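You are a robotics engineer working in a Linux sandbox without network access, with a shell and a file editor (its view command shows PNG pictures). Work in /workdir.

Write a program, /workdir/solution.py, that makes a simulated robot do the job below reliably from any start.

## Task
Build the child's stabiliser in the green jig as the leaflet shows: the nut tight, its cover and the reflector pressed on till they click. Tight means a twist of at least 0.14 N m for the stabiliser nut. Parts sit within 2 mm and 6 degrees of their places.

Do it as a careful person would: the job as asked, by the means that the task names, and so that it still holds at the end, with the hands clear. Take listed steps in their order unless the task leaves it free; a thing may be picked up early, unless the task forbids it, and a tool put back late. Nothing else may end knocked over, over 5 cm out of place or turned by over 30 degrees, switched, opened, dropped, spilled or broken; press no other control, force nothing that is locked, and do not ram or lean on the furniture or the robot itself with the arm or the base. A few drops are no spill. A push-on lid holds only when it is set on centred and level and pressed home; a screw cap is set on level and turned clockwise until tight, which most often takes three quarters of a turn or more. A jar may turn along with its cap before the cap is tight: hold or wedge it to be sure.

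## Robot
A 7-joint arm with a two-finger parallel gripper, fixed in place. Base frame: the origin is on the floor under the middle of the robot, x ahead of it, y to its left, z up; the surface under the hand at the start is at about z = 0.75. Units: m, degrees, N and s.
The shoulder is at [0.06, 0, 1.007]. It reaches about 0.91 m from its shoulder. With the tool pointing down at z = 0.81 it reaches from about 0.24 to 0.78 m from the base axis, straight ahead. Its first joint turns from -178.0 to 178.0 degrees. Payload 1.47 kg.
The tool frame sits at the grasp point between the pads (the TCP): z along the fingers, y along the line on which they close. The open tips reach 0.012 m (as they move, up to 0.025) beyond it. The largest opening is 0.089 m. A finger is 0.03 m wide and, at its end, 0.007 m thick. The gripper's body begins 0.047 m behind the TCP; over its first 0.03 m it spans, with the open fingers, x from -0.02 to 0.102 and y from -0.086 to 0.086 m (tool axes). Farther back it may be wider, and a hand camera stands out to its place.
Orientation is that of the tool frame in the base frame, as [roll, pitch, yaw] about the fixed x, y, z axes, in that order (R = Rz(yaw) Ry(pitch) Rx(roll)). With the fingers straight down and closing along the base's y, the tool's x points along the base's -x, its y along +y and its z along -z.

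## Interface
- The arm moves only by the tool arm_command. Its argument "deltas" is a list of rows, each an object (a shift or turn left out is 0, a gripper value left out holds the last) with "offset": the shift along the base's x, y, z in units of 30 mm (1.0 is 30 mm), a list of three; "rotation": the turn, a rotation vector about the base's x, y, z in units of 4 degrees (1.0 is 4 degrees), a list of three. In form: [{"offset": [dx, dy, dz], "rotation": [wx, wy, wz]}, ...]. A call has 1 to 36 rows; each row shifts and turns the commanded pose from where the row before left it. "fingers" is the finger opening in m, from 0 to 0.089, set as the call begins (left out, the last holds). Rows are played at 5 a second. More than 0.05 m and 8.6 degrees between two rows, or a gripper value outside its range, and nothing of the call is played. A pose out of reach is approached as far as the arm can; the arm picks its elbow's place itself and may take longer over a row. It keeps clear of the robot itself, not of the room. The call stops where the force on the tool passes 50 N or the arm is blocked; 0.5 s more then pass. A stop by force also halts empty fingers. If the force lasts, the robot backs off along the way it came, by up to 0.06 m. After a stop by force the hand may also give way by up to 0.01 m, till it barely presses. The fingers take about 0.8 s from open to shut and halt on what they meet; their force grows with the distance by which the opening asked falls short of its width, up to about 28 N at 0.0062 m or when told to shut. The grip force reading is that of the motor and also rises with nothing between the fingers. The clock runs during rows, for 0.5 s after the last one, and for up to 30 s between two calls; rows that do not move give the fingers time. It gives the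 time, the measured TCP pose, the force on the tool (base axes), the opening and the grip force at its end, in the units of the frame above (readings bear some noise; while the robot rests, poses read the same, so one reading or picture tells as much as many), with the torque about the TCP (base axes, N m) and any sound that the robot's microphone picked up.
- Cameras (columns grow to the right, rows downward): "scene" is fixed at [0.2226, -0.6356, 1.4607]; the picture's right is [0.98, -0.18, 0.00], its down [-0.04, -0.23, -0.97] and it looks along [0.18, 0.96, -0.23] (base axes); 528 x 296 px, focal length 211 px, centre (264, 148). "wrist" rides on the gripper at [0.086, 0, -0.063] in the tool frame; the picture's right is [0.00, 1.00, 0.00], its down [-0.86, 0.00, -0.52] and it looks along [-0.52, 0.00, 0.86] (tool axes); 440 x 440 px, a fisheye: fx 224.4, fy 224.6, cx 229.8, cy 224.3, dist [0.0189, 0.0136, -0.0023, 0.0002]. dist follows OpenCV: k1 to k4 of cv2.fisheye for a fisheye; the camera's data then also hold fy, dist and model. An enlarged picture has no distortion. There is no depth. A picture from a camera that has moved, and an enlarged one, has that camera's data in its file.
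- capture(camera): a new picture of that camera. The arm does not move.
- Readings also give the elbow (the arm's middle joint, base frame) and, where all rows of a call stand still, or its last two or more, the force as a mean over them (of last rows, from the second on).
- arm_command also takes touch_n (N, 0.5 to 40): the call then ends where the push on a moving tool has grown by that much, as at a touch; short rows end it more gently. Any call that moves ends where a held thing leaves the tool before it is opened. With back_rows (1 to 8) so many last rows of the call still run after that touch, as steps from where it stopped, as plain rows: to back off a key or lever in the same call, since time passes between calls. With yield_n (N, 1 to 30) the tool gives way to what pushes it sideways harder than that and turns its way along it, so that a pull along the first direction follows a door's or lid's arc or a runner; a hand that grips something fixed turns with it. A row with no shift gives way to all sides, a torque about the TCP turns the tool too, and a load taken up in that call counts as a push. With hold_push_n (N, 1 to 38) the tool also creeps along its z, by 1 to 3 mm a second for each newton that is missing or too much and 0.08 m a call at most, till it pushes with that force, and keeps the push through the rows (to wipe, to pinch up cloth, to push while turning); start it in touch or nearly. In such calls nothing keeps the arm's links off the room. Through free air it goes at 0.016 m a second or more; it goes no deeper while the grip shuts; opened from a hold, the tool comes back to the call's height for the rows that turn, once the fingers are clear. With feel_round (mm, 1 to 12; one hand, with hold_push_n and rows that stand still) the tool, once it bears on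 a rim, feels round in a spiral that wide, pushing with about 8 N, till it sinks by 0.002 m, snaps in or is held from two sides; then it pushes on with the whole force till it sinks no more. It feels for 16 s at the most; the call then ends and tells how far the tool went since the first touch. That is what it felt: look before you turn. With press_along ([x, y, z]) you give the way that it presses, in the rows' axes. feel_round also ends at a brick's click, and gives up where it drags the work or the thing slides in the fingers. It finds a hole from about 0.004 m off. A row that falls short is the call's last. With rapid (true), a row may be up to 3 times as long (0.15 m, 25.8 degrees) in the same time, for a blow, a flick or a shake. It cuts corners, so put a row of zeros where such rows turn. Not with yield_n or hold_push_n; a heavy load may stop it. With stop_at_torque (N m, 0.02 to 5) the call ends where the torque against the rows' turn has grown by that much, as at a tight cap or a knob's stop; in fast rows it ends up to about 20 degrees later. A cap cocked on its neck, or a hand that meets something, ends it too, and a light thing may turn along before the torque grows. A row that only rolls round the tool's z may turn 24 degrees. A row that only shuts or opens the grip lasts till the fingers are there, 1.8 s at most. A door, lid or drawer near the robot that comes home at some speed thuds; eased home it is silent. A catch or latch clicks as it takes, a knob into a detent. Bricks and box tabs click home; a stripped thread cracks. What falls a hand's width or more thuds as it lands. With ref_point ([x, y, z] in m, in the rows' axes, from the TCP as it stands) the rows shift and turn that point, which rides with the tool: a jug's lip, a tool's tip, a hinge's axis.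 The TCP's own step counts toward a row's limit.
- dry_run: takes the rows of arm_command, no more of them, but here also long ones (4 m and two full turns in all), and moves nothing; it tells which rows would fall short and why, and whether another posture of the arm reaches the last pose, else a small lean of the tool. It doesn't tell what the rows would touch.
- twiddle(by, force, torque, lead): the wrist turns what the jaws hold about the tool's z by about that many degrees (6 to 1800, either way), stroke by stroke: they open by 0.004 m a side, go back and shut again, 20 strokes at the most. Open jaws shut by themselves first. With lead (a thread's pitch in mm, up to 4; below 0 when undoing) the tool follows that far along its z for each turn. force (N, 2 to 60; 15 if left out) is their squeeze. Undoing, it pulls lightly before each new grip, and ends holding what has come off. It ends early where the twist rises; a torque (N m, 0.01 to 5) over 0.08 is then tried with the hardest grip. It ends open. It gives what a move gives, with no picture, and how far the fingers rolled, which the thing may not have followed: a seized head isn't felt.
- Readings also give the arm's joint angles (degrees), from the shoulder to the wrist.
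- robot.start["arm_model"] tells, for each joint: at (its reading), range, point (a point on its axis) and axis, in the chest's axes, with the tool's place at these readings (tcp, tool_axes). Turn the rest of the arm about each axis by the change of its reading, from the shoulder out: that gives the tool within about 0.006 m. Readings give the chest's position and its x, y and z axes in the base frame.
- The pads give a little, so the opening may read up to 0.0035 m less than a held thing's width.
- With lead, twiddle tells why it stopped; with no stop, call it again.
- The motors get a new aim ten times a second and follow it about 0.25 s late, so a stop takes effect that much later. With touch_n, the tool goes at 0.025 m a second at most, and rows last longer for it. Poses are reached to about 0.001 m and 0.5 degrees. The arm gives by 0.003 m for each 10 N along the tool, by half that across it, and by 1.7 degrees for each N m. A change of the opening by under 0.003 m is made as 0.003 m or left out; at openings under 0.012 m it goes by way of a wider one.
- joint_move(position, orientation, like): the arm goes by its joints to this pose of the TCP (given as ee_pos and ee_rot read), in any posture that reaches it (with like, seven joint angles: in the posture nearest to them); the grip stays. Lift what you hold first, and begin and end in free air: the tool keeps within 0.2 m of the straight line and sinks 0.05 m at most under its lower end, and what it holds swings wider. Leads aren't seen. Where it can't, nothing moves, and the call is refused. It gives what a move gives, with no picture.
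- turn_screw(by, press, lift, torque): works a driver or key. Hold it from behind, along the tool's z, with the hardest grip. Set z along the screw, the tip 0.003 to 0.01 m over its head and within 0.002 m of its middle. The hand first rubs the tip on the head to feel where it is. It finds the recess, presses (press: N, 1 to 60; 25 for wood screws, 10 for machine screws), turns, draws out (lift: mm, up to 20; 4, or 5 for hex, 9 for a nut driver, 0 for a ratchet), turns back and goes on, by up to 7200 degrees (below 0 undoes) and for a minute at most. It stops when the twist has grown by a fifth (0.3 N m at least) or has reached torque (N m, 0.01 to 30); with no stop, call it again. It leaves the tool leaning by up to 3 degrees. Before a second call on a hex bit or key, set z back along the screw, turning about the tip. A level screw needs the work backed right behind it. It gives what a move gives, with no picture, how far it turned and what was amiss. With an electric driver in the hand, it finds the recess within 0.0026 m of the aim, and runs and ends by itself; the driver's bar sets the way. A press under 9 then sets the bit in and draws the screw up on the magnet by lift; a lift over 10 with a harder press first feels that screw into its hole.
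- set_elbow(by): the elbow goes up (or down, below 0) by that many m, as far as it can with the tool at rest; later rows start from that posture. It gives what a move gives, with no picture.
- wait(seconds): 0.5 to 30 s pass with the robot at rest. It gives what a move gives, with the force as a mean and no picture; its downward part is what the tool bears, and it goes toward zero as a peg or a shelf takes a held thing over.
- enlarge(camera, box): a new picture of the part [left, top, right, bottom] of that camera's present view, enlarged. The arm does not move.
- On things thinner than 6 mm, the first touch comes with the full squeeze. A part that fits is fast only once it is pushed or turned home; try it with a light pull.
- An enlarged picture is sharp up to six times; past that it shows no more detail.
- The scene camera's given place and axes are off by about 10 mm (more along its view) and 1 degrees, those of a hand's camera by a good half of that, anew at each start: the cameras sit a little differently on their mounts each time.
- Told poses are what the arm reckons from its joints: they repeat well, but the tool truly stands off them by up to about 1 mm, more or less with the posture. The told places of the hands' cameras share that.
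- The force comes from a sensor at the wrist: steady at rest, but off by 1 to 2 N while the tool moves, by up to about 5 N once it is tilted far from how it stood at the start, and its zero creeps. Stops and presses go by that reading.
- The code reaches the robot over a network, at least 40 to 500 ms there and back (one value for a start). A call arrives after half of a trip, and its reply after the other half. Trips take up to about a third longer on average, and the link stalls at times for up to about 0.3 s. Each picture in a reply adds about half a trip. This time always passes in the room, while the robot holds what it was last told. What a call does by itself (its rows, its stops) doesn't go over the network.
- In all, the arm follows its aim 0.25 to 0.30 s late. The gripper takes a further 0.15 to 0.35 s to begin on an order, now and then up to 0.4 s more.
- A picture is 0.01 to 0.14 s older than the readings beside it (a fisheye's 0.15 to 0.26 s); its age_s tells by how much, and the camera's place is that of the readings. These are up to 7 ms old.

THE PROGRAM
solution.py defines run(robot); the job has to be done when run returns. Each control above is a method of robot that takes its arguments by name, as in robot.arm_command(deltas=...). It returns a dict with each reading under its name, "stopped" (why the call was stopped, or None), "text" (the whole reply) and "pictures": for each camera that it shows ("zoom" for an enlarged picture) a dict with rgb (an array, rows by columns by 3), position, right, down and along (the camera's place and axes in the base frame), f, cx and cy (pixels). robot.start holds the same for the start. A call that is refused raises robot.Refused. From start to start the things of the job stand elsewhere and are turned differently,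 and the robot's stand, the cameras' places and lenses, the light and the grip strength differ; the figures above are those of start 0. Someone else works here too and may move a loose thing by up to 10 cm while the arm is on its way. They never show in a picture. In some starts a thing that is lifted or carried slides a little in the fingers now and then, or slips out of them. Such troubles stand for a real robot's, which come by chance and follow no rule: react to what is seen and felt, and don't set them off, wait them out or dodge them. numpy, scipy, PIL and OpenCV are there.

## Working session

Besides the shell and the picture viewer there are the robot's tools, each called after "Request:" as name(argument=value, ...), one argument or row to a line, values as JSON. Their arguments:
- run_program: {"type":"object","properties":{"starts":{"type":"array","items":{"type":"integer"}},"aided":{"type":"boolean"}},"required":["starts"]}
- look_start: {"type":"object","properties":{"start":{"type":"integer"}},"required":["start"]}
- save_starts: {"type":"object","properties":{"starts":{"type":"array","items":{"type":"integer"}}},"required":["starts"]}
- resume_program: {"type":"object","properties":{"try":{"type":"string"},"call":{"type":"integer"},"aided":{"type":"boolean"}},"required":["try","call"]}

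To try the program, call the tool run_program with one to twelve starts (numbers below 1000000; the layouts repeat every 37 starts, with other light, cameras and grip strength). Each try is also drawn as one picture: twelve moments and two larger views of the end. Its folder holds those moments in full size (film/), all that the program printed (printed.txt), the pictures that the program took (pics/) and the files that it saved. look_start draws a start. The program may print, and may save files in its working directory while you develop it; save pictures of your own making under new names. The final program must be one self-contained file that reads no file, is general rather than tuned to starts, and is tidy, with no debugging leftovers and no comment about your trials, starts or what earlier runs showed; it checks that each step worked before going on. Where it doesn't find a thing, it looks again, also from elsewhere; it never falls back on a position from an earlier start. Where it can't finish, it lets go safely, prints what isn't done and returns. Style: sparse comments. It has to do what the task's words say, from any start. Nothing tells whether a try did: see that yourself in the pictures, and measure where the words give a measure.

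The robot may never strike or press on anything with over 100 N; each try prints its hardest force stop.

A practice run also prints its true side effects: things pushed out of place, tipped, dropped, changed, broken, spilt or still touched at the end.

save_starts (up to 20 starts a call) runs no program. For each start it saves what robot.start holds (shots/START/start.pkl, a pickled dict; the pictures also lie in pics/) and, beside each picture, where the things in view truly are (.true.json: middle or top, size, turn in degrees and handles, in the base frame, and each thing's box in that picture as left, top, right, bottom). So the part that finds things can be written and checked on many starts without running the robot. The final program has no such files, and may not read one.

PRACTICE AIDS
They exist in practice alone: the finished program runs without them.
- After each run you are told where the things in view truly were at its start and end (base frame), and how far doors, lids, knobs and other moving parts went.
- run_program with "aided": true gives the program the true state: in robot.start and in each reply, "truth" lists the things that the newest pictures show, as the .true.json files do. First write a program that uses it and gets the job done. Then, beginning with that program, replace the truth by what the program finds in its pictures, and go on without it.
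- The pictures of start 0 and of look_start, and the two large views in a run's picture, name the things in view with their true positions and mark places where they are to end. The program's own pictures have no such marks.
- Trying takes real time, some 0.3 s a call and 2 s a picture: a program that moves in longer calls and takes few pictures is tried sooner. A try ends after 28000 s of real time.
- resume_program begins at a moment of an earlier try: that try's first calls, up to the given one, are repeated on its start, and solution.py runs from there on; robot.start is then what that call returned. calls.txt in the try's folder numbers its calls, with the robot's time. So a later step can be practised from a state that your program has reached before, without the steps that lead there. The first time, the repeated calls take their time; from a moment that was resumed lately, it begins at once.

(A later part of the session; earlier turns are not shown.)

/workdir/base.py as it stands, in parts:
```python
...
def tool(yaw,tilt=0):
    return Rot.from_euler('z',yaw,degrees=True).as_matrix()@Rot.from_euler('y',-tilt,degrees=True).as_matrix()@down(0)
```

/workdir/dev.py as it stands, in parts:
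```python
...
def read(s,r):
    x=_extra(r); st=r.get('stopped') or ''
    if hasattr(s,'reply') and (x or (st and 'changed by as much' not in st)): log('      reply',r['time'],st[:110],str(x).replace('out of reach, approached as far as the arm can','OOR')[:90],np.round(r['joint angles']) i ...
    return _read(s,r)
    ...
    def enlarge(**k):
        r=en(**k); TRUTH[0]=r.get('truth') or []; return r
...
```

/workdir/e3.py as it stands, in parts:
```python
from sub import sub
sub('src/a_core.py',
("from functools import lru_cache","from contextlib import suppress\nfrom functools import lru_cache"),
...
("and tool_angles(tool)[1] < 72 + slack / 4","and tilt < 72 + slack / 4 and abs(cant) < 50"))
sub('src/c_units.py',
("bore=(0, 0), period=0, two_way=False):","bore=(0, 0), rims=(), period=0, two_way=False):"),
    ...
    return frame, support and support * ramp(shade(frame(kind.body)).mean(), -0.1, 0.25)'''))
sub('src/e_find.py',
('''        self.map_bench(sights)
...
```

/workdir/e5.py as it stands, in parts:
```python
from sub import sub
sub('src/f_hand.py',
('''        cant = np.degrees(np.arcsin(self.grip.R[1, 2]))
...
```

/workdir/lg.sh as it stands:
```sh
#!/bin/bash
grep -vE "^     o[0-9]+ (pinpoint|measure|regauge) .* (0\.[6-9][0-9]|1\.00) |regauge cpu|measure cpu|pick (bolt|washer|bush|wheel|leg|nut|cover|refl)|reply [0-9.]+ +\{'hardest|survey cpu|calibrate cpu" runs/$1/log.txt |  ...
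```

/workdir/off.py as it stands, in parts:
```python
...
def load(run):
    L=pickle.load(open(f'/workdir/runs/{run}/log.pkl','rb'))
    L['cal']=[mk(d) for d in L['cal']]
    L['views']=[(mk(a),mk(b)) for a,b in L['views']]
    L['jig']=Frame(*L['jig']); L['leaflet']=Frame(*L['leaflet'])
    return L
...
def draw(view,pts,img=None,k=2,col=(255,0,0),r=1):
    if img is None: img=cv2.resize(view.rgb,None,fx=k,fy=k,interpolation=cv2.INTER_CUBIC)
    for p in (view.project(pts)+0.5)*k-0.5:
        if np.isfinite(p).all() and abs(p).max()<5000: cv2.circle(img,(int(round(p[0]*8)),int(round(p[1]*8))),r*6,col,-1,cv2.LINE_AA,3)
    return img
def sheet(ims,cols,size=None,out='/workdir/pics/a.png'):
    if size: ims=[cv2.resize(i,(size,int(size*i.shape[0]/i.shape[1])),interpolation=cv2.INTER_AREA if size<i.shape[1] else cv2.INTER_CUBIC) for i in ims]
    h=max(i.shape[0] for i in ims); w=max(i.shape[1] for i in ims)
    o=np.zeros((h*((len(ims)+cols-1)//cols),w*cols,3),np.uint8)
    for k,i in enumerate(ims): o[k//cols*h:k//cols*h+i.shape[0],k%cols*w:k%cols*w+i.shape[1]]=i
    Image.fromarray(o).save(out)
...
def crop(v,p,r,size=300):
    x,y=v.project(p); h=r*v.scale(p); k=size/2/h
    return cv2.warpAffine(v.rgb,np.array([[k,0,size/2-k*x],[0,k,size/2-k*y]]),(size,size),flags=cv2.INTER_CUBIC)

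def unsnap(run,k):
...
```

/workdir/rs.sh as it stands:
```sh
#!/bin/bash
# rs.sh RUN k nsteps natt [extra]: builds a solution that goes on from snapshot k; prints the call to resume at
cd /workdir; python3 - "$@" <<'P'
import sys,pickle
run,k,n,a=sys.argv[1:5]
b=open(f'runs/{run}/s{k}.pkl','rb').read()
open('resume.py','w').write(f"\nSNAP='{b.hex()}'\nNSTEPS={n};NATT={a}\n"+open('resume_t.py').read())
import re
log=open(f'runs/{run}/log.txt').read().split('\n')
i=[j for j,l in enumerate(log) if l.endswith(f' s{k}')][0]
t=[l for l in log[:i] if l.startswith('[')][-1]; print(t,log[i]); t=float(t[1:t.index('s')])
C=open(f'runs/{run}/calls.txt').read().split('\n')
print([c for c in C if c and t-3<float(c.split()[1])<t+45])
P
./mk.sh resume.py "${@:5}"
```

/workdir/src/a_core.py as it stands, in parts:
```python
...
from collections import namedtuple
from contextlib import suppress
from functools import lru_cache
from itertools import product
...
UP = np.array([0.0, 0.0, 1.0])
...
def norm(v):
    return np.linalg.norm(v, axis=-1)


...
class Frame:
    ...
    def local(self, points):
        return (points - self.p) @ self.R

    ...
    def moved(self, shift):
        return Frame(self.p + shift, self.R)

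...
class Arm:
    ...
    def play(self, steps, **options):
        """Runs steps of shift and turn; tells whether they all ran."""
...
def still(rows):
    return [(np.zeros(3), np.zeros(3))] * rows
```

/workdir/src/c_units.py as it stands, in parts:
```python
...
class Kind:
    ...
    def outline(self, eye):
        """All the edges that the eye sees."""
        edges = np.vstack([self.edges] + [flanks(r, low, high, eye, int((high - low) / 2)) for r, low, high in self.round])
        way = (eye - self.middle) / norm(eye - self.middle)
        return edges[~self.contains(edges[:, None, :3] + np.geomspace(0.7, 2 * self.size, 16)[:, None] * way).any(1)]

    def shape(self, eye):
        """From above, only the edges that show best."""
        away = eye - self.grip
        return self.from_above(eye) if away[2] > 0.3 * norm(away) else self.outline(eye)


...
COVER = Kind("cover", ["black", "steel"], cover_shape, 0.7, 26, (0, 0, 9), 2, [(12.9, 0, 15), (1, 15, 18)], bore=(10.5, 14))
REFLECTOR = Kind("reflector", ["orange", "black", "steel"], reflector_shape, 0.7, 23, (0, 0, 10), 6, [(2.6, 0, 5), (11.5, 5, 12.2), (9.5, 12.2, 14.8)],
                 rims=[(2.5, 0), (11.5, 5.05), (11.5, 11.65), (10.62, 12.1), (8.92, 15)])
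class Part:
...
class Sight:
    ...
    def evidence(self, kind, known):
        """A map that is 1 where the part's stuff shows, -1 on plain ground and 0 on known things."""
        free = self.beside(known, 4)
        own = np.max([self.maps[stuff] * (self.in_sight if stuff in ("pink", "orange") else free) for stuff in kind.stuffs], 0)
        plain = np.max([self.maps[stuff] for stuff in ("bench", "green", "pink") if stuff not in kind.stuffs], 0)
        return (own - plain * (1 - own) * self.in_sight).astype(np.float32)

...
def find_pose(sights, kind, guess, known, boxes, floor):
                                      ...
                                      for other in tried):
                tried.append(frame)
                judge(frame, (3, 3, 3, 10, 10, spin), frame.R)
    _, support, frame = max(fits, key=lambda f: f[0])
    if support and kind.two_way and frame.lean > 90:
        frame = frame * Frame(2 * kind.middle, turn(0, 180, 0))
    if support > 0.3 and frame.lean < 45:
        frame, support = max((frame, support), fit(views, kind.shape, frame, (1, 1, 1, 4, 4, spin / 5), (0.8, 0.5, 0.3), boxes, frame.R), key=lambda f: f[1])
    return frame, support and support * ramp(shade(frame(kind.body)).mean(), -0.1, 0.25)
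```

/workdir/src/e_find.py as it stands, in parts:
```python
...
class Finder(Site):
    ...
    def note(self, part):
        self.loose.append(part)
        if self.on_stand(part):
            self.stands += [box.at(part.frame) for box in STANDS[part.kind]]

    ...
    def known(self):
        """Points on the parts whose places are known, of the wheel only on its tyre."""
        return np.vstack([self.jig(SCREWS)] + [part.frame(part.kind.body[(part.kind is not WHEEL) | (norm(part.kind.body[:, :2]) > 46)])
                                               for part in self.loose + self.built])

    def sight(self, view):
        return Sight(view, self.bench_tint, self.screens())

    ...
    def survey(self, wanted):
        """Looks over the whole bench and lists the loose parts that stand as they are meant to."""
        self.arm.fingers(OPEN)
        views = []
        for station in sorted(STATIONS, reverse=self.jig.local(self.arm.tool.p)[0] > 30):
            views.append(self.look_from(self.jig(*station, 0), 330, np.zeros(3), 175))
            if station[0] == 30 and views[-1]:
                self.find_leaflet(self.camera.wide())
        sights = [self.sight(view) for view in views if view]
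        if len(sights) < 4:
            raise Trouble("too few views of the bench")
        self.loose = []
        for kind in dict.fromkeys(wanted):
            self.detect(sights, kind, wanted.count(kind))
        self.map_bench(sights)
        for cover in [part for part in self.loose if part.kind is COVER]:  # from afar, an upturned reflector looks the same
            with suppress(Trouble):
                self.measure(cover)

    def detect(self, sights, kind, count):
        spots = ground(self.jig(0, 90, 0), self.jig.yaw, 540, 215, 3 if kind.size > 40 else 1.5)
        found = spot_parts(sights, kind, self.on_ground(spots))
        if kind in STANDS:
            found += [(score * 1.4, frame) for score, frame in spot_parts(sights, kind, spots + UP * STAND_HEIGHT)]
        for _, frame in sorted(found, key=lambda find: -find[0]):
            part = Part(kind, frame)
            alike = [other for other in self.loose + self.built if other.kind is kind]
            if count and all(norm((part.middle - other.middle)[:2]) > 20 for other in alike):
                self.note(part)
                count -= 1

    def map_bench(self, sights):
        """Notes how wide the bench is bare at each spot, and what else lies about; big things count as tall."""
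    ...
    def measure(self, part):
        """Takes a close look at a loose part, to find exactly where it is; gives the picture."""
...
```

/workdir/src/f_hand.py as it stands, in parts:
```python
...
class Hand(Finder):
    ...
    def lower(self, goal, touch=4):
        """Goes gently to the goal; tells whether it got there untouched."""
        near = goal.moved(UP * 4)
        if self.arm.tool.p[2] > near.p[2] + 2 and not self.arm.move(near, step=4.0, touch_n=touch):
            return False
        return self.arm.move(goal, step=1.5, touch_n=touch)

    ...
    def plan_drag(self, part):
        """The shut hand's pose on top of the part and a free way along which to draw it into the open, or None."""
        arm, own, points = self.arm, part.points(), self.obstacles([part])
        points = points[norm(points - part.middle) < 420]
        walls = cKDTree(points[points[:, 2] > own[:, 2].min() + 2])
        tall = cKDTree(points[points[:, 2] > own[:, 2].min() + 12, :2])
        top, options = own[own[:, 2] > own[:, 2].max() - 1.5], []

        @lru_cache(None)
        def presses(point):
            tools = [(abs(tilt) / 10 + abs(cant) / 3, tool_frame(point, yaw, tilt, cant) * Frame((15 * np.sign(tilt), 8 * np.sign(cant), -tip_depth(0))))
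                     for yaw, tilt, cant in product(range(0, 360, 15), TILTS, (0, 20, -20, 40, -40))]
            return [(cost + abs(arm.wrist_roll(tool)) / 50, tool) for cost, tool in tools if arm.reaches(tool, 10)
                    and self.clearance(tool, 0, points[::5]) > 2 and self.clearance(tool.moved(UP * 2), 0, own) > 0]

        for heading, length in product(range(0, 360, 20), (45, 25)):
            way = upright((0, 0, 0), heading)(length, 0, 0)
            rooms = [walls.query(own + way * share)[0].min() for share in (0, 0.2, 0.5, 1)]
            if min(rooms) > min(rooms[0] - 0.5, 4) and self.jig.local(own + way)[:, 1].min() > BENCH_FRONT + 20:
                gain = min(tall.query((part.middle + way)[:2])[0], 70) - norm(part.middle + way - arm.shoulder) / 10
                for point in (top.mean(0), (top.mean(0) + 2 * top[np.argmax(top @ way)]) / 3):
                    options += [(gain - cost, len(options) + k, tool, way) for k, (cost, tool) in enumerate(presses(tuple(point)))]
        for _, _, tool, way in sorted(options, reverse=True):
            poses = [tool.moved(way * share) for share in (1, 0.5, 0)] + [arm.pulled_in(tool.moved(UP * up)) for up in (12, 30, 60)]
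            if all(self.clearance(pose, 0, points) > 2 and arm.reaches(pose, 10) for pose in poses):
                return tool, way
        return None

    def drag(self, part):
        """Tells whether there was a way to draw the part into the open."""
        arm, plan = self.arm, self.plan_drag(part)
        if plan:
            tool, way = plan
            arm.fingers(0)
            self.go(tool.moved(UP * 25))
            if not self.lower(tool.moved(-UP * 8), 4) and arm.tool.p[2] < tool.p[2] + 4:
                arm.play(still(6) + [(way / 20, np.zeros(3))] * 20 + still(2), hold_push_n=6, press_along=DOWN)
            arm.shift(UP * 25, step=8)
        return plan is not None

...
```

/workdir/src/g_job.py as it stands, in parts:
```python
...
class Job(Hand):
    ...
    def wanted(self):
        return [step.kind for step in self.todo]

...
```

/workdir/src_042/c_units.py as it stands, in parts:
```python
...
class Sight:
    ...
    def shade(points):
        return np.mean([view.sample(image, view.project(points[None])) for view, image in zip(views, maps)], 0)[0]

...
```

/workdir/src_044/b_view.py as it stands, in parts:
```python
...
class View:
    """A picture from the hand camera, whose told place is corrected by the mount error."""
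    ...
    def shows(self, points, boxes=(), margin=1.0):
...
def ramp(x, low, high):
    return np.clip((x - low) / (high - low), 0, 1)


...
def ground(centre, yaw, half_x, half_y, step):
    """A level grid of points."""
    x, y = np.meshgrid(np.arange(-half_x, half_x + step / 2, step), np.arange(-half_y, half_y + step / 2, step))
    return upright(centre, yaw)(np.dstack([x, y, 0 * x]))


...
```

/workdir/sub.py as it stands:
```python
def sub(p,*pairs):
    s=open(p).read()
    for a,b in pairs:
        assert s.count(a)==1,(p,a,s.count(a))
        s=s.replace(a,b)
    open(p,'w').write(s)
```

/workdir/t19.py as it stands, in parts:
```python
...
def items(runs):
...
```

```bash
cd /workdir && cat > solution.py <<'E'
import numpy as np, cv2
def run(robot):
    r=robot.start; print(r['ee_pos'],r['ee_rot'],r['joint angles'],r['finger_gap'],r['wrist_force'])
    r=robot.enlarge(camera="wrist",box=[160,180,300,320]); cv2.imwrite('z.png',r['pictures']['zoom']['rgb'][...,::-1])
    print([(t['name'],t['centre'],t['tilt']) for t in r['truth'] if 'refl' in t['name']])
    for k in range(4):
        r=robot.arm_command(deltas=[{"offset":[0,0,0.1]},{},{}])
        z=robot.enlarge(camera="wrist",box=[160,180,300,320]); cv2.imwrite(f'z{k}.png',z['pictures']['zoom']['rgb'][...,::-1])
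        print(r['ee_pos'],r['wrist_force'],[(t['centre'],t['tilt']) for t in z['truth'] if 'orange' in t['name']])
E
```

```text
(no output)
```

Request:
resume_program(
  try="045_start22",
  call=340,
  aided=true,
)

```text
start 22: the program ran to its end; ended at 942 s after 9 calls; force stops 0; side effects: none; picture: runs/047_start22/film.png
truly, at the start (base frame, m): stabiliser axle bolt middle [0.442, 0.386, 0.782], turned -65.0 degrees; stabiliser washer middle [0.663, 0.186, 0.771], turned -41.0 degrees; brass wheel bush middle [0.348, 0.528, 0.767], turned -109.0 degrees; pink stabiliser wheel middle [0.41, 0.655, 0.766], turned -70.0 degrees; stabiliser washer middle [0.697, 0.157, 0.771], turned -41.0 degrees; white stabiliser leg middle [0.753, 0.228, 0.79], turned -39.0 degrees; stabiliser nut middle [0.583, 0.434, 0.754], turned -167.0 degrees; black nut cover middle [0.53, 0.301, 0.759], turned -46.0 degrees
truly, at the end (base frame, m): pink stabiliser wheel middle [0.53, 0.418, 0.788], turned -59.0 degrees; white stabiliser leg middle [0.584, 0.363, 0.828], turned -45.0 degrees; round orange reflector middle [0.858, 0.308, 0.757], turned 30.0 degrees; reflector rest middle [0.849, 0.254, 0.756], turned -45.0 degrees; leg rest middle [0.748, 0.231, 0.778], turned -39.0 degrees; hand brush middle [0.955, 0.177, 0.789], turned 50.0 degrees; washer peg board middle [0.697, 0.157, 0.762], turned -41.0 degrees; stabiliser leaflet middle [0.692, 0.5, 0.883], turned -46.0 degrees; grease brush middle [1.16, 0.481, 0.758], turned 39.0 degrees
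[0.8449, 0.3128, 0.7875] [-139.8, 9.7, -59.9] [23.1, 76.3, -7.5, 40.9, 41.7, 28.7, 56.3] 0.0 [0.3, 0.1, 4.7]
[('round orange reflector', [0.859, 0.308, 0.758], 6), ('reflector rest', [0.849, 0.254, 0.756], 0)]
[0.8445, 0.312, 0.788] [0.1, 0.2, 3.2] [([0.859, 0.307, 0.758], 5)]
[0.8437, 0.3124, 0.7882] [0.0, 0.0, 1.4] [([0.858, 0.308, 0.758], 1)]
[0.8437, 0.3126, 0.7911] [0.0, -0.2, -0.5] [([0.858, 0.308, 0.757], 0)]
[0.8437, 0.3124, 0.7941] [-0.1, -0.1, -0.5] [([0.858, 0.308, 0.757], 0)]
```

```bash
cd /workdir && python3 - <<'E'
from off import *
d=sorted(glob.glob('runs/047*'))[0]
sheet([np.array(Image.open(f'{d}/{n}.png').convert('RGB')) for n in ('z','z0','z1','z3')],4,380)
E
```

```text
(no output)
```

View /workdir/pics/a.png

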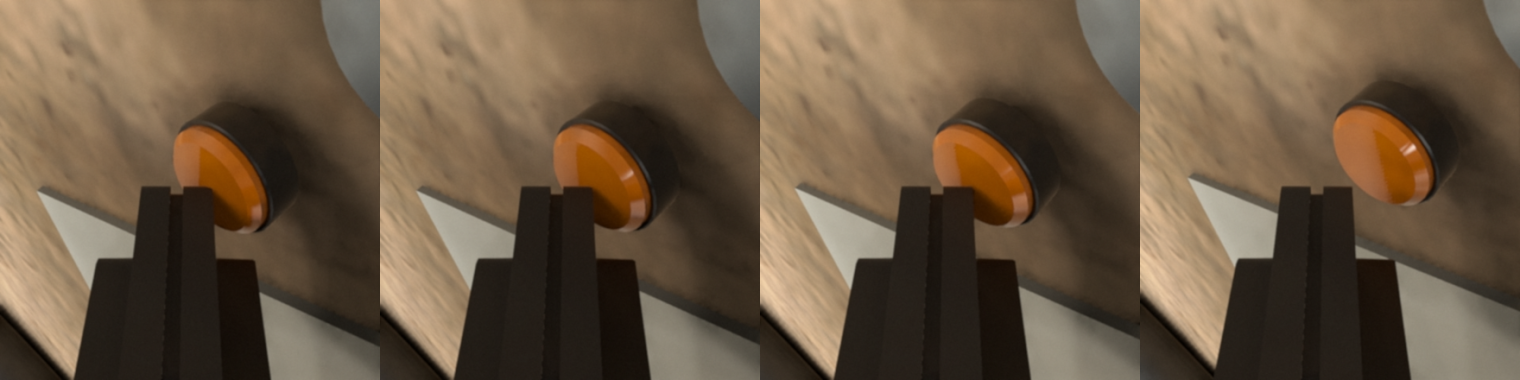

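```bash
cd /workdir && cat > e6.py <<'E'
from sub import sub
sub('src/f_hand.py',
('''                for point in (top.mean(0), (top.mean(0) + 2 * top[np.argmax(top @ way)]) / 3):
                    options += [(gain - cost, len(options) + k, tool, way) for k, (cost, tool) in enumerate(presses(tuple(point)))]
''','''                for share in (-0.6, 0, 0.6):
                    point = top.mean(0) + abs(share) * (top[np.argmax(top @ way * share)] - top.mean(0))
                    options += [(gain - cost - 12 * share, len(options) + k, tool, way) for k, (cost, tool) in enumerate(presses(tuple(point)))]
'''),
('''            if not self.lower(tool.moved(-UP * 8), 4) and arm.tool.p[2] < tool.p[2] + 4:
                arm.play(still(6) +''','''            self.lower(tool.moved(-UP * 5), 4)
            if arm.tool.p[2] < tool.p[2] + 4:
                arm.play(still(8) +'''))
sub('src/c_units.py',
('''    return frame, support and support * ramp(shade(frame(kind.body)).mean(), -0.1, 0.25)''',
'''    return frame, support and support * ramp(np.percentile(shade(frame(0.8 * kind.body + 0.2 * kind.middle)), 85), -0.1, 0.3)'''))
sub('src/e_find.py',
('''        self.loose = []
        for kind in dict.fromkeys(wanted):
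            self.detect(sights, kind, wanted.count(kind))
        self.map_bench(sights)
        for cover in [part for part in self.loose if part.kind is COVER]:  # from afar, an upturned reflector looks the same
            with suppress(Trouble):
                self.measure(cover)

    def detect(self, sights, kind, count):
''','''        finds = sorted((find for kind in set(wanted) for find in self.detect(sights, kind)), key=lambda find: -find[0])
        parts = [part for _, part in finds]
        self.take_stock(parts, wanted, sights)
        for cover in [part for part in self.loose if part.kind is COVER]:  # from afar, an upturned reflector looks the same
            try:
                self.measure(cover)
            except Trouble:
                self.take_stock([part for part in parts if part.kind is not COVER or norm(part.middle - cover.middle) > 20], wanted, sights)

    def detect(self, sights, kind):
'''),
('''        for _, frame in sorted(found, key=lambda find: -find[0]):
            part = Part(kind, frame)
            alike = [other for other in self.loose + self.built if other.kind is kind]
            if count and all(norm((part.middle - other.middle)[:2]) > 20 for other in alike):
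                self.note(part)
                count -= 1
''','''        return [(score, Part(kind, frame)) for score, frame in found]

    def take_stock(self, parts, wanted, sights):
        """Notes the likeliest of the parts, as many as are wanted and no two at one place."""
        self.loose = []
        for part in parts:
            if sum(other.kind is part.kind for other in self.loose) < wanted.count(part.kind) \\
                    and all(norm((part.middle - other.middle)[:2]) > (20 if other.kind is part.kind else 12) for other in self.loose + self.built):
                self.note(part)
        self.map_bench(sights)
'''))
sub('src/a_core.py',("from contextlib import suppress\n",""))
E
python3 e6.py; cat > t46.py <<'E'
from off import *
from multiprocessing import Pool
import re
cv2.setNumThreads(1)
def one(f):
    run=f.split('/')[1]; d=survey(run,0); s=unsnap('044_start22',1)
    s.jig,s.leaflet,s.bench_tint,s.level=d['jig'],d['leaflet'],d['tint'],d['jig'].p[2]; s.built=[]; s.stands=[]; s.loose=[]
    sights=[s.sight(v) for v in d['views']]; wanted=[x.kind for x in STEPS]
    finds = sorted((find for kind in set(wanted) for find in s.detect(sights, kind)), key=lambda find: -find[0])
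    s.map_bench=lambda x:0; s.take_stock([p for _,p in finds],wanted,sights)
    sc={id(p):x for x,p in finds}
    old=[l for l in open(f'runs/{run}/log.txt') if 'survey cpu' in l][0]
    old=[(a,np.array(eval(b))) for a,b in re.findall(r'(\w+)(\[[-0-9,]+\])',old)]
    o=[run]
    for p in s.loose:
        q=s.jig.local(p.frame.p); same=any(a==p.kind.name[:4] and norm(b-q)<7 for a,b in old)
        if not same or sc[id(p)]<0.4: o.append(f'{p.kind.name}{q.round()}{sc[id(p)]:.2f}{"" if same else " NEW"}')
    for a,b in old:
        if not any(a==p.kind.name[:4] and norm(b-s.jig.local(p.frame.p))<7 for p in s.loose): o.append(f'GONE {a}{b}')
    o.append(f'n={len(s.loose)} refl {[round(sc[id(p)],2) for p in s.loose if p.kind is REFLECTOR]}')
    return ' '.join(o)
fs=sorted(glob.glob('runs/0[34][0-9]_*/survey0.pkl')); seen={}
for f in fs:
    if int(f.split('/')[1][:3])>=34: seen[f.split('start')[1].split('/')[0]]=f
with Pool(2) as p:
    for r in p.imap(one,list(seen.values())): print(r,flush=True)
E
timeout 575 python3 t46.py
```

```text
040_start0 n=10 refl [np.float64(0.66)]
040_start16 n=10 refl [np.float64(1.0)]
034_start6 n=10 refl [np.float64(0.67)]
034_start7 n=10 refl [np.float64(0.74)]
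034_start8 n=10 refl [np.float64(0.66)]
034_start9 n=10 refl [np.float64(1.0)]
039_start11 n=10 refl [np.float64(1.0)]
039_start12 n=10 refl [np.float64(0.59)]
039_start14 n=10 refl [np.float64(0.85)]
040_start15 n=10 refl [np.float64(1.0)]
039_start17 n=10 refl [np.float64(0.67)]
040_start19 bush[-152.  -85.    0.]0.38 n=10 refl [np.float64(0.99)]
044_start20 bush[-300.  -64.    0.]0.35 n=10 refl [np.float64(0.99)]
044_start21 n=10 refl [np.float64(0.96)]
045_start22 n=10 refl [np.float64(1.0)]
045_start23 cover[164.  66.   0.]0.75 NEW GONE refl[-102  -51    0] n=9 refl []
045_start24 bush[-21. -41.   0.]0.25 n=10 refl [np.float64(0.88)]
045_start25 n=10 refl [np.float64(0.98)]
```

```bash
cd /workdir && cat > e7.py <<'E'
from sub import sub
s=open('src/e_find.py').read()
a=s.index('        finds = sorted((find for kind in set(wanted)'); b=s.index('    def detect(')
s=s[:a]+'''        finds = {part: score for kind in dict.fromkeys(wanted) for score, part in self.detect(sights, kind)}
        # From afar, an upturned reflector looks like the cover.
        doubtful = {part for part, score in finds.items() if score < 0.5 or part.kind is COVER}
        for _ in range(4):
            self.take_stock(sorted(finds, key=finds.get, reverse=True), wanted, sights)
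            try:
                for part in [part for part in self.loose if part in doubtful]:
                    self.measure(part)
                    doubtful.remove(part)
                return
            except Trouble:
                finds = {other: score for other, score in finds.items() if other.kind is not part.kind or norm(other.middle - part.middle) > 20}

'''+s[b:]
open('src/e_find.py','w').write(s)
E
python3 e7.py; cat > t47.py <<'E'
from off import *
from multiprocessing import Pool
cv2.setNumThreads(1)
def one(f):
    run=f.split('/')[1]; d=survey(run,0); s=unsnap('044_start22',1)
    s.jig,s.leaflet,s.bench_tint,s.level=d['jig'],d['leaflet'],d['tint'],d['jig'].p[2]; s.built=[]; s.stands=[]; s.loose=[]
    sights=[s.sight(v) for v in d['views']]
    return run+' '+' | '.join(k.name+' '+' '.join(f'{x:.2f}{s.jig.local(p.frame.p)[:2].round().astype(int)}' for x,p in s.detect(sights,k)[:3]) for k in (BUSH,REFLECTOR,COVER))
fs=sorted(glob.glob('runs/0[34][0-9]_*/survey0.pkl')); seen={}
for f in fs:
    if int(f.split('/')[1][:3])>=39: seen[f.split('start')[1].split('/')[0]]=f
with Pool(2) as p:
    for r in p.imap(one,list(seen.values())): print(r,flush=True)
E
timeout 575 python3 t47.py; ./rs.sh 045_start22 4 1 4
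```

```text
039_start11 bush 0.48[-224   76] | reflector 1.00[375 191] 0.62[-225   75] | cover 0.67[ 45 -60] 0.59[-123  299] 0.46[-243  301]
039_start12 bush 0.54[ 44 -65] | reflector 0.59[ 77 -18] 0.50[ 48 -66] 0.21[ 33 -66] | cover 0.86[-185   22] 0.60[-241  306] 0.56[-205  298]
039_start14 bush 0.51[-75 -31] | reflector 0.85[64  8] 0.52[-67 -32] 0.32[-83 -31] | cover 0.80[-205  104] 0.60[-243  305] 0.59[-215  296]
040_start15 bush 0.83[ 0 41] | reflector 1.00[322 193] 0.63[ 3 43] | cover 0.76[-162  -68] 0.62[-249  305] 0.57[-216  296]
039_start17 bush 0.46[-177  -78] | reflector 0.67[153 -77] 0.54[-174  -78] | cover 0.80[-81 -38] 0.60[-241  306] 0.55[-214  296]
040_start19 bush 0.38[-152  -85] | reflector 0.99[350 158] 0.50[-150  -86] | cover 0.72[-93 -38] 0.62[-249  305] 0.55[-158  295]
040_start0 bush 0.55[ 22 -73] | reflector 0.66[ 42 -23] 0.53[ 30 -72] 0.33[ 15 -76] | cover 0.87[-126   31] 0.55[-237  306] 0.53[-222  302]
040_start16 bush 0.80[145 -99] | reflector 1.00[321 193] 0.60[ 148 -101] | cover 0.82[ 36 -65] 0.58[-228  306] 0.58[-213  301]
044_start20 bush 0.35[-300  -64] | reflector 0.99[345 184] 0.43[-297  -63] | cover 0.67[-275   22] 0.62[-132  300] 0.56[-248  306]
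044_start21 bush 0.74[-199    1] | reflector 0.96[86  1] 0.51[-201    1] | cover 0.78[-94  11] 0.60[-121  298] 0.49[-136  295]
045_start22 bush 0.42[-207  -48] | reflector 1.00[309 154] 0.47[-205  -51] | cover 0.84[ 81 -82] 0.57[-178  298] 0.57[-213  298]
045_start23 bush 0.75[-99 -50] | reflector 0.53[-102  -51] | cover 0.75[164  66] 0.63[-368  -44] 0.37[198 199]
045_start24 bush 0.25[-21 -41] | reflector 0.88[351 112] 0.49[-20 -43] 0.26[-34 -40] | cover 0.67[-146    7] 0.67[-188  295] 0.61[-254  305]
045_start25 bush 0.55[-129  -66] | reflector 0.98[39 24] 0.51[-128  -70] | cover 0.87[-146   26] 0.61[-175  300] 0.57[-190  300]
[910s] drag reflector   TROUBLE in pick the fingers cannot close on the reflector where it lay s4
['335 910.4 s arm_command', '336 910.5 s enlarge', '337 924.7 s arm_command', '338 931.8 s arm_command', '339 934.4 s arm_command', '340 936.0 s arm_command', '341 937.8 s arm_command', '342 938.9 s wait', '343 940.5 s arm_command', '344 943.8 s arm_command', '345 948.6 s arm_command', '346 948.7 s enlarge', '347 951.7 s arm_command', '348 951.8 s enlarge', '349 953.9 s arm_command', '350 954.0 s enlarge']
```

```bash
cd /workdir && python3 - <<'E'
from sub import sub
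sub('src/e_find.py',
("self.take_stock(sorted(finds, key=finds.get, reverse=True), wanted, sights)","self.take_stock(sorted(finds, key=lambda part: (wanted.index(part.kind), -finds[part])), wanted, sights)"),
("spots = ground(self.jig(0, 90, 0), self.jig.yaw, 540, 215, 3 if kind.size > 40 else 1.5)","spots = ground(self.jig(0, 72, 0), self.jig.yaw, 540, 197, 3 if kind.size > 40 else 1.5)"))
E
./rs.sh 045_start22 4 1 4
```

```text
[910s] drag reflector   TROUBLE in pick the fingers cannot close on the reflector where it lay s4
['335 910.4 s arm_command', '336 910.5 s enlarge', '337 924.7 s arm_command', '338 931.8 s arm_command', '339 934.4 s arm_command', '340 936.0 s arm_command', '341 937.8 s arm_command', '342 938.9 s wait', '343 940.5 s arm_command', '344 943.8 s arm_command', '345 948.6 s arm_command', '346 948.7 s enlarge', '347 951.7 s arm_command', '348 951.8 s enlarge', '349 953.9 s arm_command', '350 954.0 s enlarge']
```

Request:
resume_program(
  try="045_start22",
  call=342,
  aided=true,
)

```text
start 22: the program ran to its end; ended at 1787 s after 293 calls; force stops 0; side effects: none; picture: runs/048_start22/film.png
truly, at the start (base frame, m): stabiliser axle bolt middle [0.442, 0.386, 0.782], turned -65.0 degrees; stabiliser washer middle [0.663, 0.186, 0.771], turned -41.0 degrees; brass wheel bush middle [0.348, 0.528, 0.767], turned -109.0 degrees; pink stabiliser wheel middle [0.41, 0.655, 0.766], turned -70.0 degrees; stabiliser washer middle [0.697, 0.157, 0.771], turned -41.0 degrees; white stabiliser leg middle [0.753, 0.228, 0.79], turned -39.0 degrees; stabiliser nut middle [0.583, 0.434, 0.754], turned -167.0 degrees; black nut cover middle [0.53, 0.301, 0.759], turned -46.0 degrees
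truly, at the end (base frame, m): pink stabiliser wheel middle [0.53, 0.418, 0.788], turned -59.0 degrees; white stabiliser leg middle [0.584, 0.363, 0.828], turned -45.0 degrees; stabiliser washer middle [0.53, 0.417, 0.813], turned 26.0 degrees; black nut cover middle [0.53, 0.417, 0.824], turned -171.0 degrees; round orange reflector middle [0.868, 0.282, 0.757], turned 22.0 degrees; stabiliser leaflet middle [0.692, 0.5, 0.883], turned -46.0 degrees; washer peg board middle [0.697, 0.157, 0.762], turned -41.0 degrees; leg rest middle [0.751, 0.225, 0.778], turned -43.0 degrees; reflector rest middle [0.849, 0.254, 0.756], turned -45.0 degrees
reflector: the fingers cannot close on the reflector where it lay
reflector: the fingers cannot close on the reflector where it lay
reflector: the fingers cannot close on the reflector where it lay
lost the reflector is nowhere to be seen
```

```bash
cd /workdir; ./lg.sh 048_start22 150
```

```text
[942s] seek reflector
 o001 find_pose reflector 0.81 [309. 154. 0.6] lean 1 moved [0.3 -0.1 -0.2]
 o002 LOCATE reflector guess [308.6 154.7 0.] 0.81 [308.9 153.8 8.] true-est [0.6 0.4 -0.6] tilt 0 est 1
 o003 best_of reflector 0.88 [309.1 154.4 0.5] lean 1 moved [-0.5 -0.2 -0.1]
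 plan_pick cpu 0.2 reflector None
 plan_pick cpu 2.1 reflector None
 plan_pick cpu 2.6 reflector None
[963s] drag reflector
 plan_drag cpu 7.8 (array([-60., 10., -40.]), array([43.4, -11.7, 0.]))
 push feel tip [358.7 150.2 5.4] F [-3. 2.4 6.1] gap 0.0
 TROUBLE in pick the fingers cannot close on the reflector where it lay s1
[1000s] seek reflector
 o004 LOCATE reflector guess [322.3 151.3 0.] 0.82 [319.4 152. 11.6] true-est [0.5 0.1 -0.2] tilt 90 est 90
 o005 best_of reflector 0.81 [312.4 154.6 11.5] lean 90 moved [0. 0.1 0.]
 plan_pick cpu 0.1 reflector None
 plan_pick cpu 0.4 reflector None
 plan_pick cpu 0.9 reflector None
[1032s] drag reflector
 plan_drag cpu 2.2 (array([-60., 0., -40.]), array([20.4, -14.4, 0.]))
 push feel tip [341.5 146.5 17.9] F [-0.2 -1.3 4.2] gap 0.0
 TROUBLE in pick the fingers cannot close on the reflector where it lay s2
[1057s] seek reflector
 o006 LOCATE reflector guess [183.9 77.3 0.] 0.40 [156.4 82.7 13.2] true-est [168.9 -82.8 -5.8] tilt 180 est 88
 o007 LOCATE reflector guess [162.5 77.6 0.] 0.37 [160.2 77. 6.5] true-est [170.3 -76.1 0.9] tilt 180 est 63
 o008 LOCATE reflector guess [251.9 76.2 0.] 0.37 [242.5 82.2 13.1] true-est [108.2 -21.6 -5.7] tilt 180 est 81
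 o009 LOCATE reflector guess [225.6 76.3 0.] 0.33 [205. 81.9 18.7] true-est [135. -47.9 -11.3] tilt 180 est 99
 o010 LOCATE reflector guess [156.1 -26.9 8.] 0.00 [160.2 -19.1 11.3] true-est [238. -8. -3.9] tilt 180 est 104
 o011 best_of reflector 0.74 [154.5 90.2 12.9] lean 88 moved [0.1 -0.8 0.]
 plan_pick cpu 0.1 reflector None
 plan_pick cpu 6.3 reflector angles [-131. -10. 0.] gap 84 room 0.5 ROUGH pad [-12. 27. 20.9]
 plan_pick cpu 2.6 reflector None
[1313s] drag reflector
 plan_drag cpu 3.9 (array([-15., -20., -40.]), array([25.7, -36.9, 0.]))
 push 4 tip [138.1 82.9 38.4] F [-1.3 -0.8 0.5] gap 0.0
 TROUBLE in pick the fingers cannot close on the reflector where it lay s3
[1341s] seek reflector
 POSTURE False [97. 35. -61. 121. 8. 26. 57.] [-50. 35. 103.]
 POSTURE False [101. 34. -63. 124. 7. 25. 58.] [-51. 35. 105.]
 o012 LOCATE reflector guess [157.7 -26.4 8.] 0.00
[1463s] seek reflector
 o013 LOCATE reflector guess [0.8 -27.8 34.7] 0.00
 o014 LOCATE reflector guess [-32. -11.4 34.7] 0.00
 o015 LOCATE reflector guess [159.8 -26.5 8.] 0.02 [154.9 -23.3 10.5] true-est [244.7 -8.7 -3.1] tilt 180 est 113
 o016 LOCATE reflector guess [273.7 163. 0.] 0.28 [261.5 141.8 7.1] true-est [52.7 -50.5 0.3] tilt 180 est 106
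[1648s] seek reflector
 POSTURE False [111. 38. -82. 107. 16. 48. 47.] [-35. 54. 85.]
 POSTURE True [108. 48. -72. 122. 37. 30. 37.] [-52. 34. 105.]
 o017 LOCATE reflector guess [160.4 -22.8 8.] 0.00 [155.8 -18.6 6.3] true-est [240.8 -11.5 1.1] tilt 180 est 14
 o018 LOCATE reflector guess [350.7 21.2 0.] 0.00
 POSTURE False [57. 43. -41. 98. 3. 31. 57.] [-42. 38. 89.]
 o019 LOCATE reflector guess [-342.6 -125.8 0.] 0.00
 o020 LOCATE reflector guess [-367.4 -124.4 0.] 0.00
END 1 wheel[-1.0, 1.1, 38.4] leg[76.1, 0.2, 78.4] washer[-0.3, 0.4, 63.4] cover[-0.3, 0.4, 74.4] reflector[334.5, 143.2, 7.4]
```

```bash
cd /workdir && ls runs/048_start22/ | head -50; ls runs/048_start22/pics | head -30; awk '$2>1055 && $2<1080' runs/048_start22/calls.txt
```

```text
calls.txt
end.jpg
film
film.png
l002.pkl
l004.pkl
l006.pkl
l007.pkl
l008.pkl
l009.pkl
l010.pkl
l012.pkl
l013.pkl
l014.pkl
l015.pkl
l016.pkl
l017.pkl
l018.pkl
l019.pkl
l020.pkl
log.txt
o001_reflector_find_pose_80.jpg
o002_reflector_locate_80.jpg
o003_reflector_best_of_87.jpg
o004_reflector_locate_82.jpg
o005_reflector_best_of_80.jpg
o006_reflector_locate_39.jpg
o007_reflector_locate_36.jpg
o008_reflector_locate_36.jpg
o009_reflector_locate_33.jpg
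o010_reflector_locate_0.jpg
o011_reflector_best_of_73.jpg
o012_reflector_locate_0.jpg
o013_reflector_locate_0.jpg
o014_reflector_locate_0.jpg
o015_reflector_locate_1.jpg
o016_reflector_locate_27.jpg
o017_reflector_locate_0.jpg
o018_reflector_locate_0.jpg
o019_reflector_locate_0.jpg
o020_reflector_locate_0.jpg
pics
printed.txt
s1.pkl
s2.pkl
s3.pkl
solution.py
survey12.pkl
survey16.pkl
v001.pkl
394_zoom.json
394_zoom.png
396_zoom.json
396_zoom.png
398_zoom.json
398_zoom.png
400_zoom.json
400_zoom.png
402_zoom.json
402_zoom.png
414_zoom.json
414_zoom.png
416_zoom.json
416_zoom.png
418_zoom.json
418_zoom.png
420_zoom.json
420_zoom.png
422_zoom.json
422_zoom.png
433_zoom.json
433_zoom.png
435_zoom.json
435_zoom.png
437_zoom.json
437_zoom.png
439_zoom.json
439_zoom.png
442_zoom.json
442_zoom.png
380 1055.7 s arm_command
381 1056.8 s wait
382 1060.0 s arm_command
383 1064.5 s arm_command
384 1064.6 s enlarge
385 1068.4 s arm_command
386 1068.5 s enlarge
387 1071.4 s arm_command
388 1071.5 s enlarge
389 1074.3 s arm_command
390 1074.4 s enlarge
```

```bash
cd /workdir && cat > t48.py <<'E'
from off import *
s=unsnap('048_start22',2); d=survey('048_start22',12); P=s.jig(334.5,143,7); ims=[]
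for v in d['views']:
    if v.shows(P[None])[0]:
        S=s.sight(v); ims.append(crop(v,P,70))
        for m in (S.maps['black'],S.maps['steel'],S.maps['dark'],(S.evidence(REFLECTOR,s.known())+1)/2):
            w=copy=View.__new__(View); vars(w).update(vars(v)); w.rgb=np.dstack([(m*255).astype(np.uint8)]*3); ims.append(crop(w,P,70))
for n in ('o006_reflector_locate_39','o011_reflector_best_of_73'):
    i=np.array(Image.open(f'runs/048_start22/{n}.jpg')); ims+=[cv2.resize(i[:,k:k+i.shape[0]],(300,300)) for k in range(0,i.shape[1],i.shape[0])]
sheet(ims,5,260)
E
python3 t48.py
```

```text
(no output)
```

View /workdir/pics/a.png

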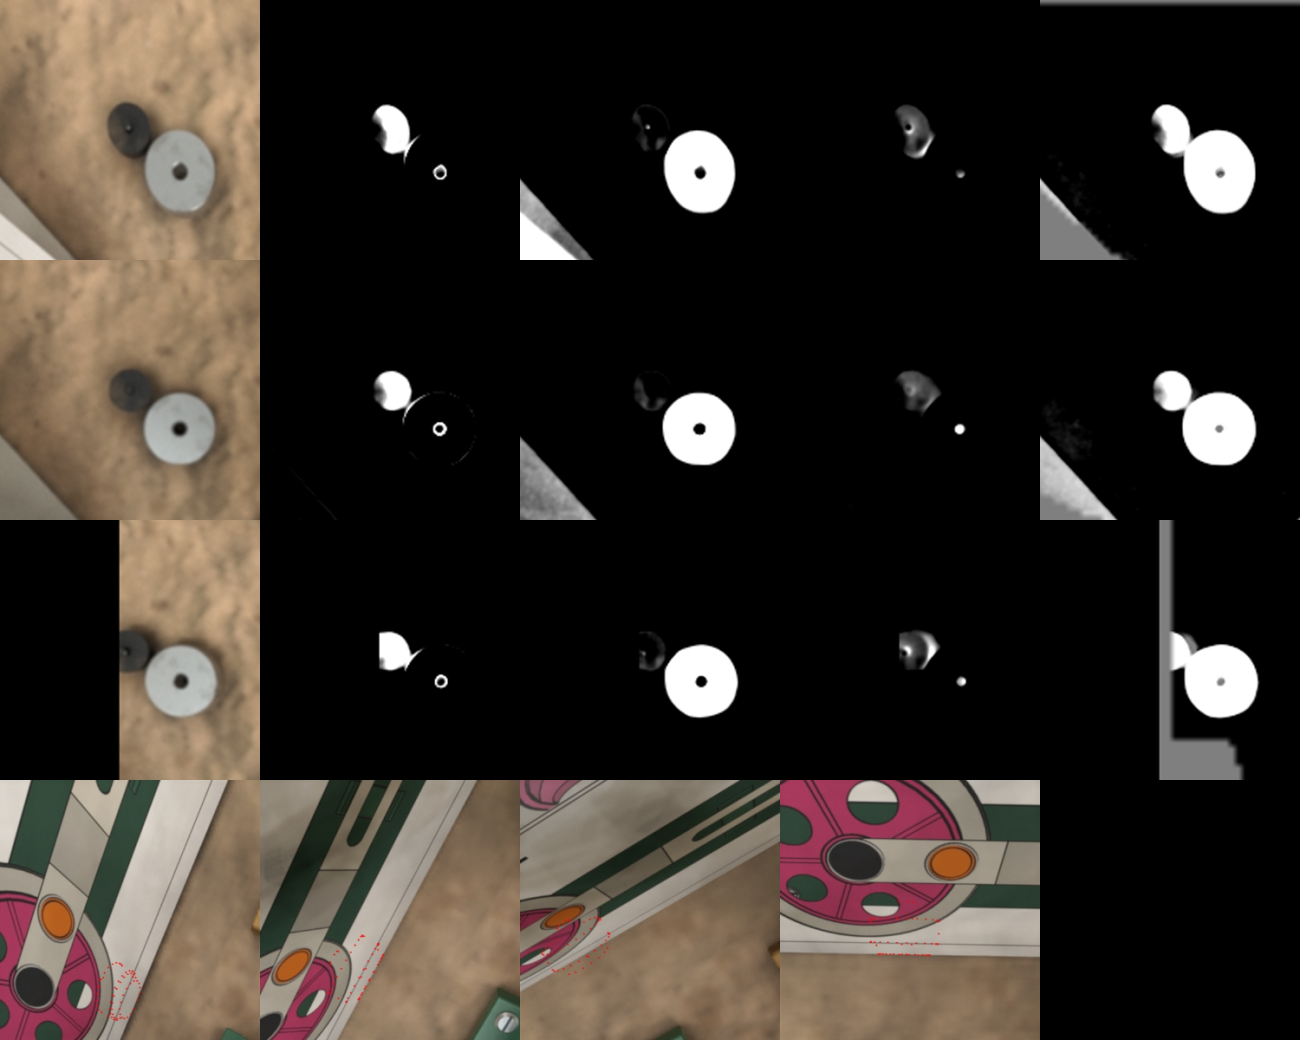

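```bash
cd /workdir && cat > t49.py <<'E'
from off import *
import json
T={}
for f in glob.glob('shots/*/pics/*.true.json'):
    d=json.load(open(f)); d=d if isinstance(d,list) else d.get('things',d)
    for x in d:
        if 'leaflet' in x['name']: T[int(f.split('/')[1])]=x
for f in sorted(glob.glob('runs/0[34][0-9]_*/l[0-9]*.pkl')):
    k=int(f.split('start')[1].split('/')[0])%37
    if k not in T:
        for x in pickle.load(open(f,'rb'))['truth']:
            if 'leaflet' in x['name']: T[k]=x
print(list(T.values())[0])
for f in sorted(glob.glob('runs/0[34][0-9]_*/survey*.pkl')):
    run=f.split('/')[1]; k=int(run.split('start')[1])%37
    if int(run[:3])<39 or k not in T: continue
    d=pickle.load(open(f,'rb')); L=Frame(*d['leaflet']); t=T[k]
    print(run,f[-12:],L.local(vec(*t['centre'])*1e3).round(1),round(L.yaw-t['yaw'],1))
E
python3 t49.py
```

```text
{'name': 'stabiliser leaflet', 'centre': [0.549, 0.559, 0.883], 'size': [0.42, 0.193, 0.265], 'yaw': -44.0, 'tilt': 0, 'foot_top_z': [0.75, 1.015], 'box': [365, 55, 483, 141]}
039_start11 /survey0.pkl [  3.2  94.7 132.2] -0.3
039_start12 /survey0.pkl [  3.4  95.5 132.9] -0.0
039_start14 /survey0.pkl [  2.5  93.9 133.2] -0.2
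039_start15 /survey0.pkl [  5.8  94.5 133.7] -0.0
039_start19 /survey0.pkl [  1.4  95.  133.8] -0.2
040_start0 /survey0.pkl [  3.7  93.9 133.1] 0.0
040_start15 /survey0.pkl [  5.2  95.1 133.4] 0.0
040_start16 /survey0.pkl [  3.   93.9 132.9] -0.2
040_start16 urvey130.pkl [  2.8  94.  132.9] -0.2
040_start16 urvey149.pkl [  2.8  94.  132.9] -0.2
040_start19 /survey0.pkl [  0.4  95.6 132.9] -0.2
044_start22 /survey0.pkl [  3.7  95.5 133.3] -0.2
044_start23 /survey0.pkl [  4.4  93.3 133.8] -0.1
044_start24 /survey0.pkl [  4.2  94.4 133. ] -0.1
044_start24 survey96.pkl [ -3.8  94.6 133. ] -0.0
045_start22 /survey0.pkl [  3.7  96.  133.4] -0.0
045_start23 /survey0.pkl [  4.1  93.9 133.7] 0.0
045_start23 survey42.pkl [ -4.5  93.7 133.7] 0.1
045_start24 /survey0.pkl [  3.7  94.9 132.8] -0.1
048_start22 survey12.pkl [  8.3  99.  133.4] -1.1
048_start22 survey16.pkl [  0.4  99.2 133.4] -1.1
```

```bash
cd /workdir && cat >> t49.py <<'E'
print()
ims=[]
for f in sorted(glob.glob('runs/0[34][0-9]_*/survey*.pkl')):
    run=f.split('/')[1]; k=int(run.split('start')[1])%37
    if int(run[:3])<39 or k not in T: continue
    d=survey(run,f.split('survey')[1][:-4]); L=d['leaflet']; t=T[k]; o=[]
    for reaches in ((8,4,2,1),(5,2)):
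        F,sup=fit(d['views'],sheet_shape,L,(6,6,0,0,0,1.5),reaches); o+=[F.local(vec(*t['centre'])*1e3).round(1),round(F.yaw-t['yaw'],1),round(sup,2)]
    print(run,*o)
    if f.endswith('045_start22/survey0.pkl'):
        for v in d['views']:
            e=v.outline(sheet_shape,F)
            if len(e)>8: ims.append(draw(v,F(e[:,:3]),k=1))
sheet(ims,4,400)
E
python3 t49.py | tail -22
```

```text
039_start11 [ -1.8  94.9 132.2] -0.4 0.63 [ -0.6  95.1 132.2] -0.4 0.51
039_start12 [ -0.6  95.6 132.9] 0.0 0.69 [ -0.2  95.8 132.9] -0.0 0.62
039_start14 [ -0.9  94.3 133.2] -0.0 0.51 [ -1.2  94.2 133.2] -0.1 0.51
039_start15 [  1.5  95.  133.7] 0.2 0.6 [  1.7  95.  133.7] 0.1 0.47
039_start19 [ -1.4  95.3 133.8] 0.1 0.71 [ -1.6  95.3 133.8] 0.0 0.69
040_start0 [  0.6  94.2 133.1] 0.2 0.66 [  0.6  94.4 133.1] 0.2 0.67
040_start15 [  1.3  95.3 133.4] 0.1 0.61 [  1.4  95.4 133.4] 0.1 0.59
040_start16 [ -0.4  94.3 132.9] -0.1 0.78 [ -0.5  94.4 132.9] -0.1 0.76
040_start16 [ -0.5  94.4 132.9] -0.2 0.73 [ -0.6  94.5 132.9] -0.3 0.71
040_start16 [ -0.4  94.3 132.9] -0.1 0.81 [ -0.5  94.4 132.9] -0.2 0.77
040_start19 [ -1.4  95.8 132.9] 0.1 0.7 [ -1.5  95.8 132.9] 0.0 0.68
044_start22 [  0.2  95.6 133.3] 0.1 0.61 [  0.3  95.7 133.3] 0.1 0.58
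044_start23 [  1.1  93.4 133.8] -0.0 0.69 [  0.8  93.6 133.8] 0.0 0.74
044_start24 [  1.1  95.  133. ] 0.2 0.7 [  1.  95. 133.] 0.2 0.69
044_start24 [  0.9  95.  133. ] 0.3 0.65 [  0.4  94.9 133. ] 0.2 0.55
045_start22 [  0.9  95.9 133.4] -0.0 0.68 [  0.8  96.  133.4] 0.0 0.69
045_start23 [  1.   94.  133.7] 0.1 0.72 [  1.   94.1 133.7] 0.1 0.74
045_start23 [  1.1  93.9 133.7] 0.0 0.84 [  0.2  94.  133.7] -0.1 0.69
045_start24 [  1.   95.4 132.8] 0.2 0.7 [  0.7  95.4 132.8] 0.1 0.72
048_start22 [  5.3  99.  133.4] -1.1 0.64 [  5.2  99.1 133.4] -1.0 0.65
048_start22 [  5.6  99.2 133.4] -1.0 0.61 [  3.7  99.2 133.4] -1.1 0.62
```

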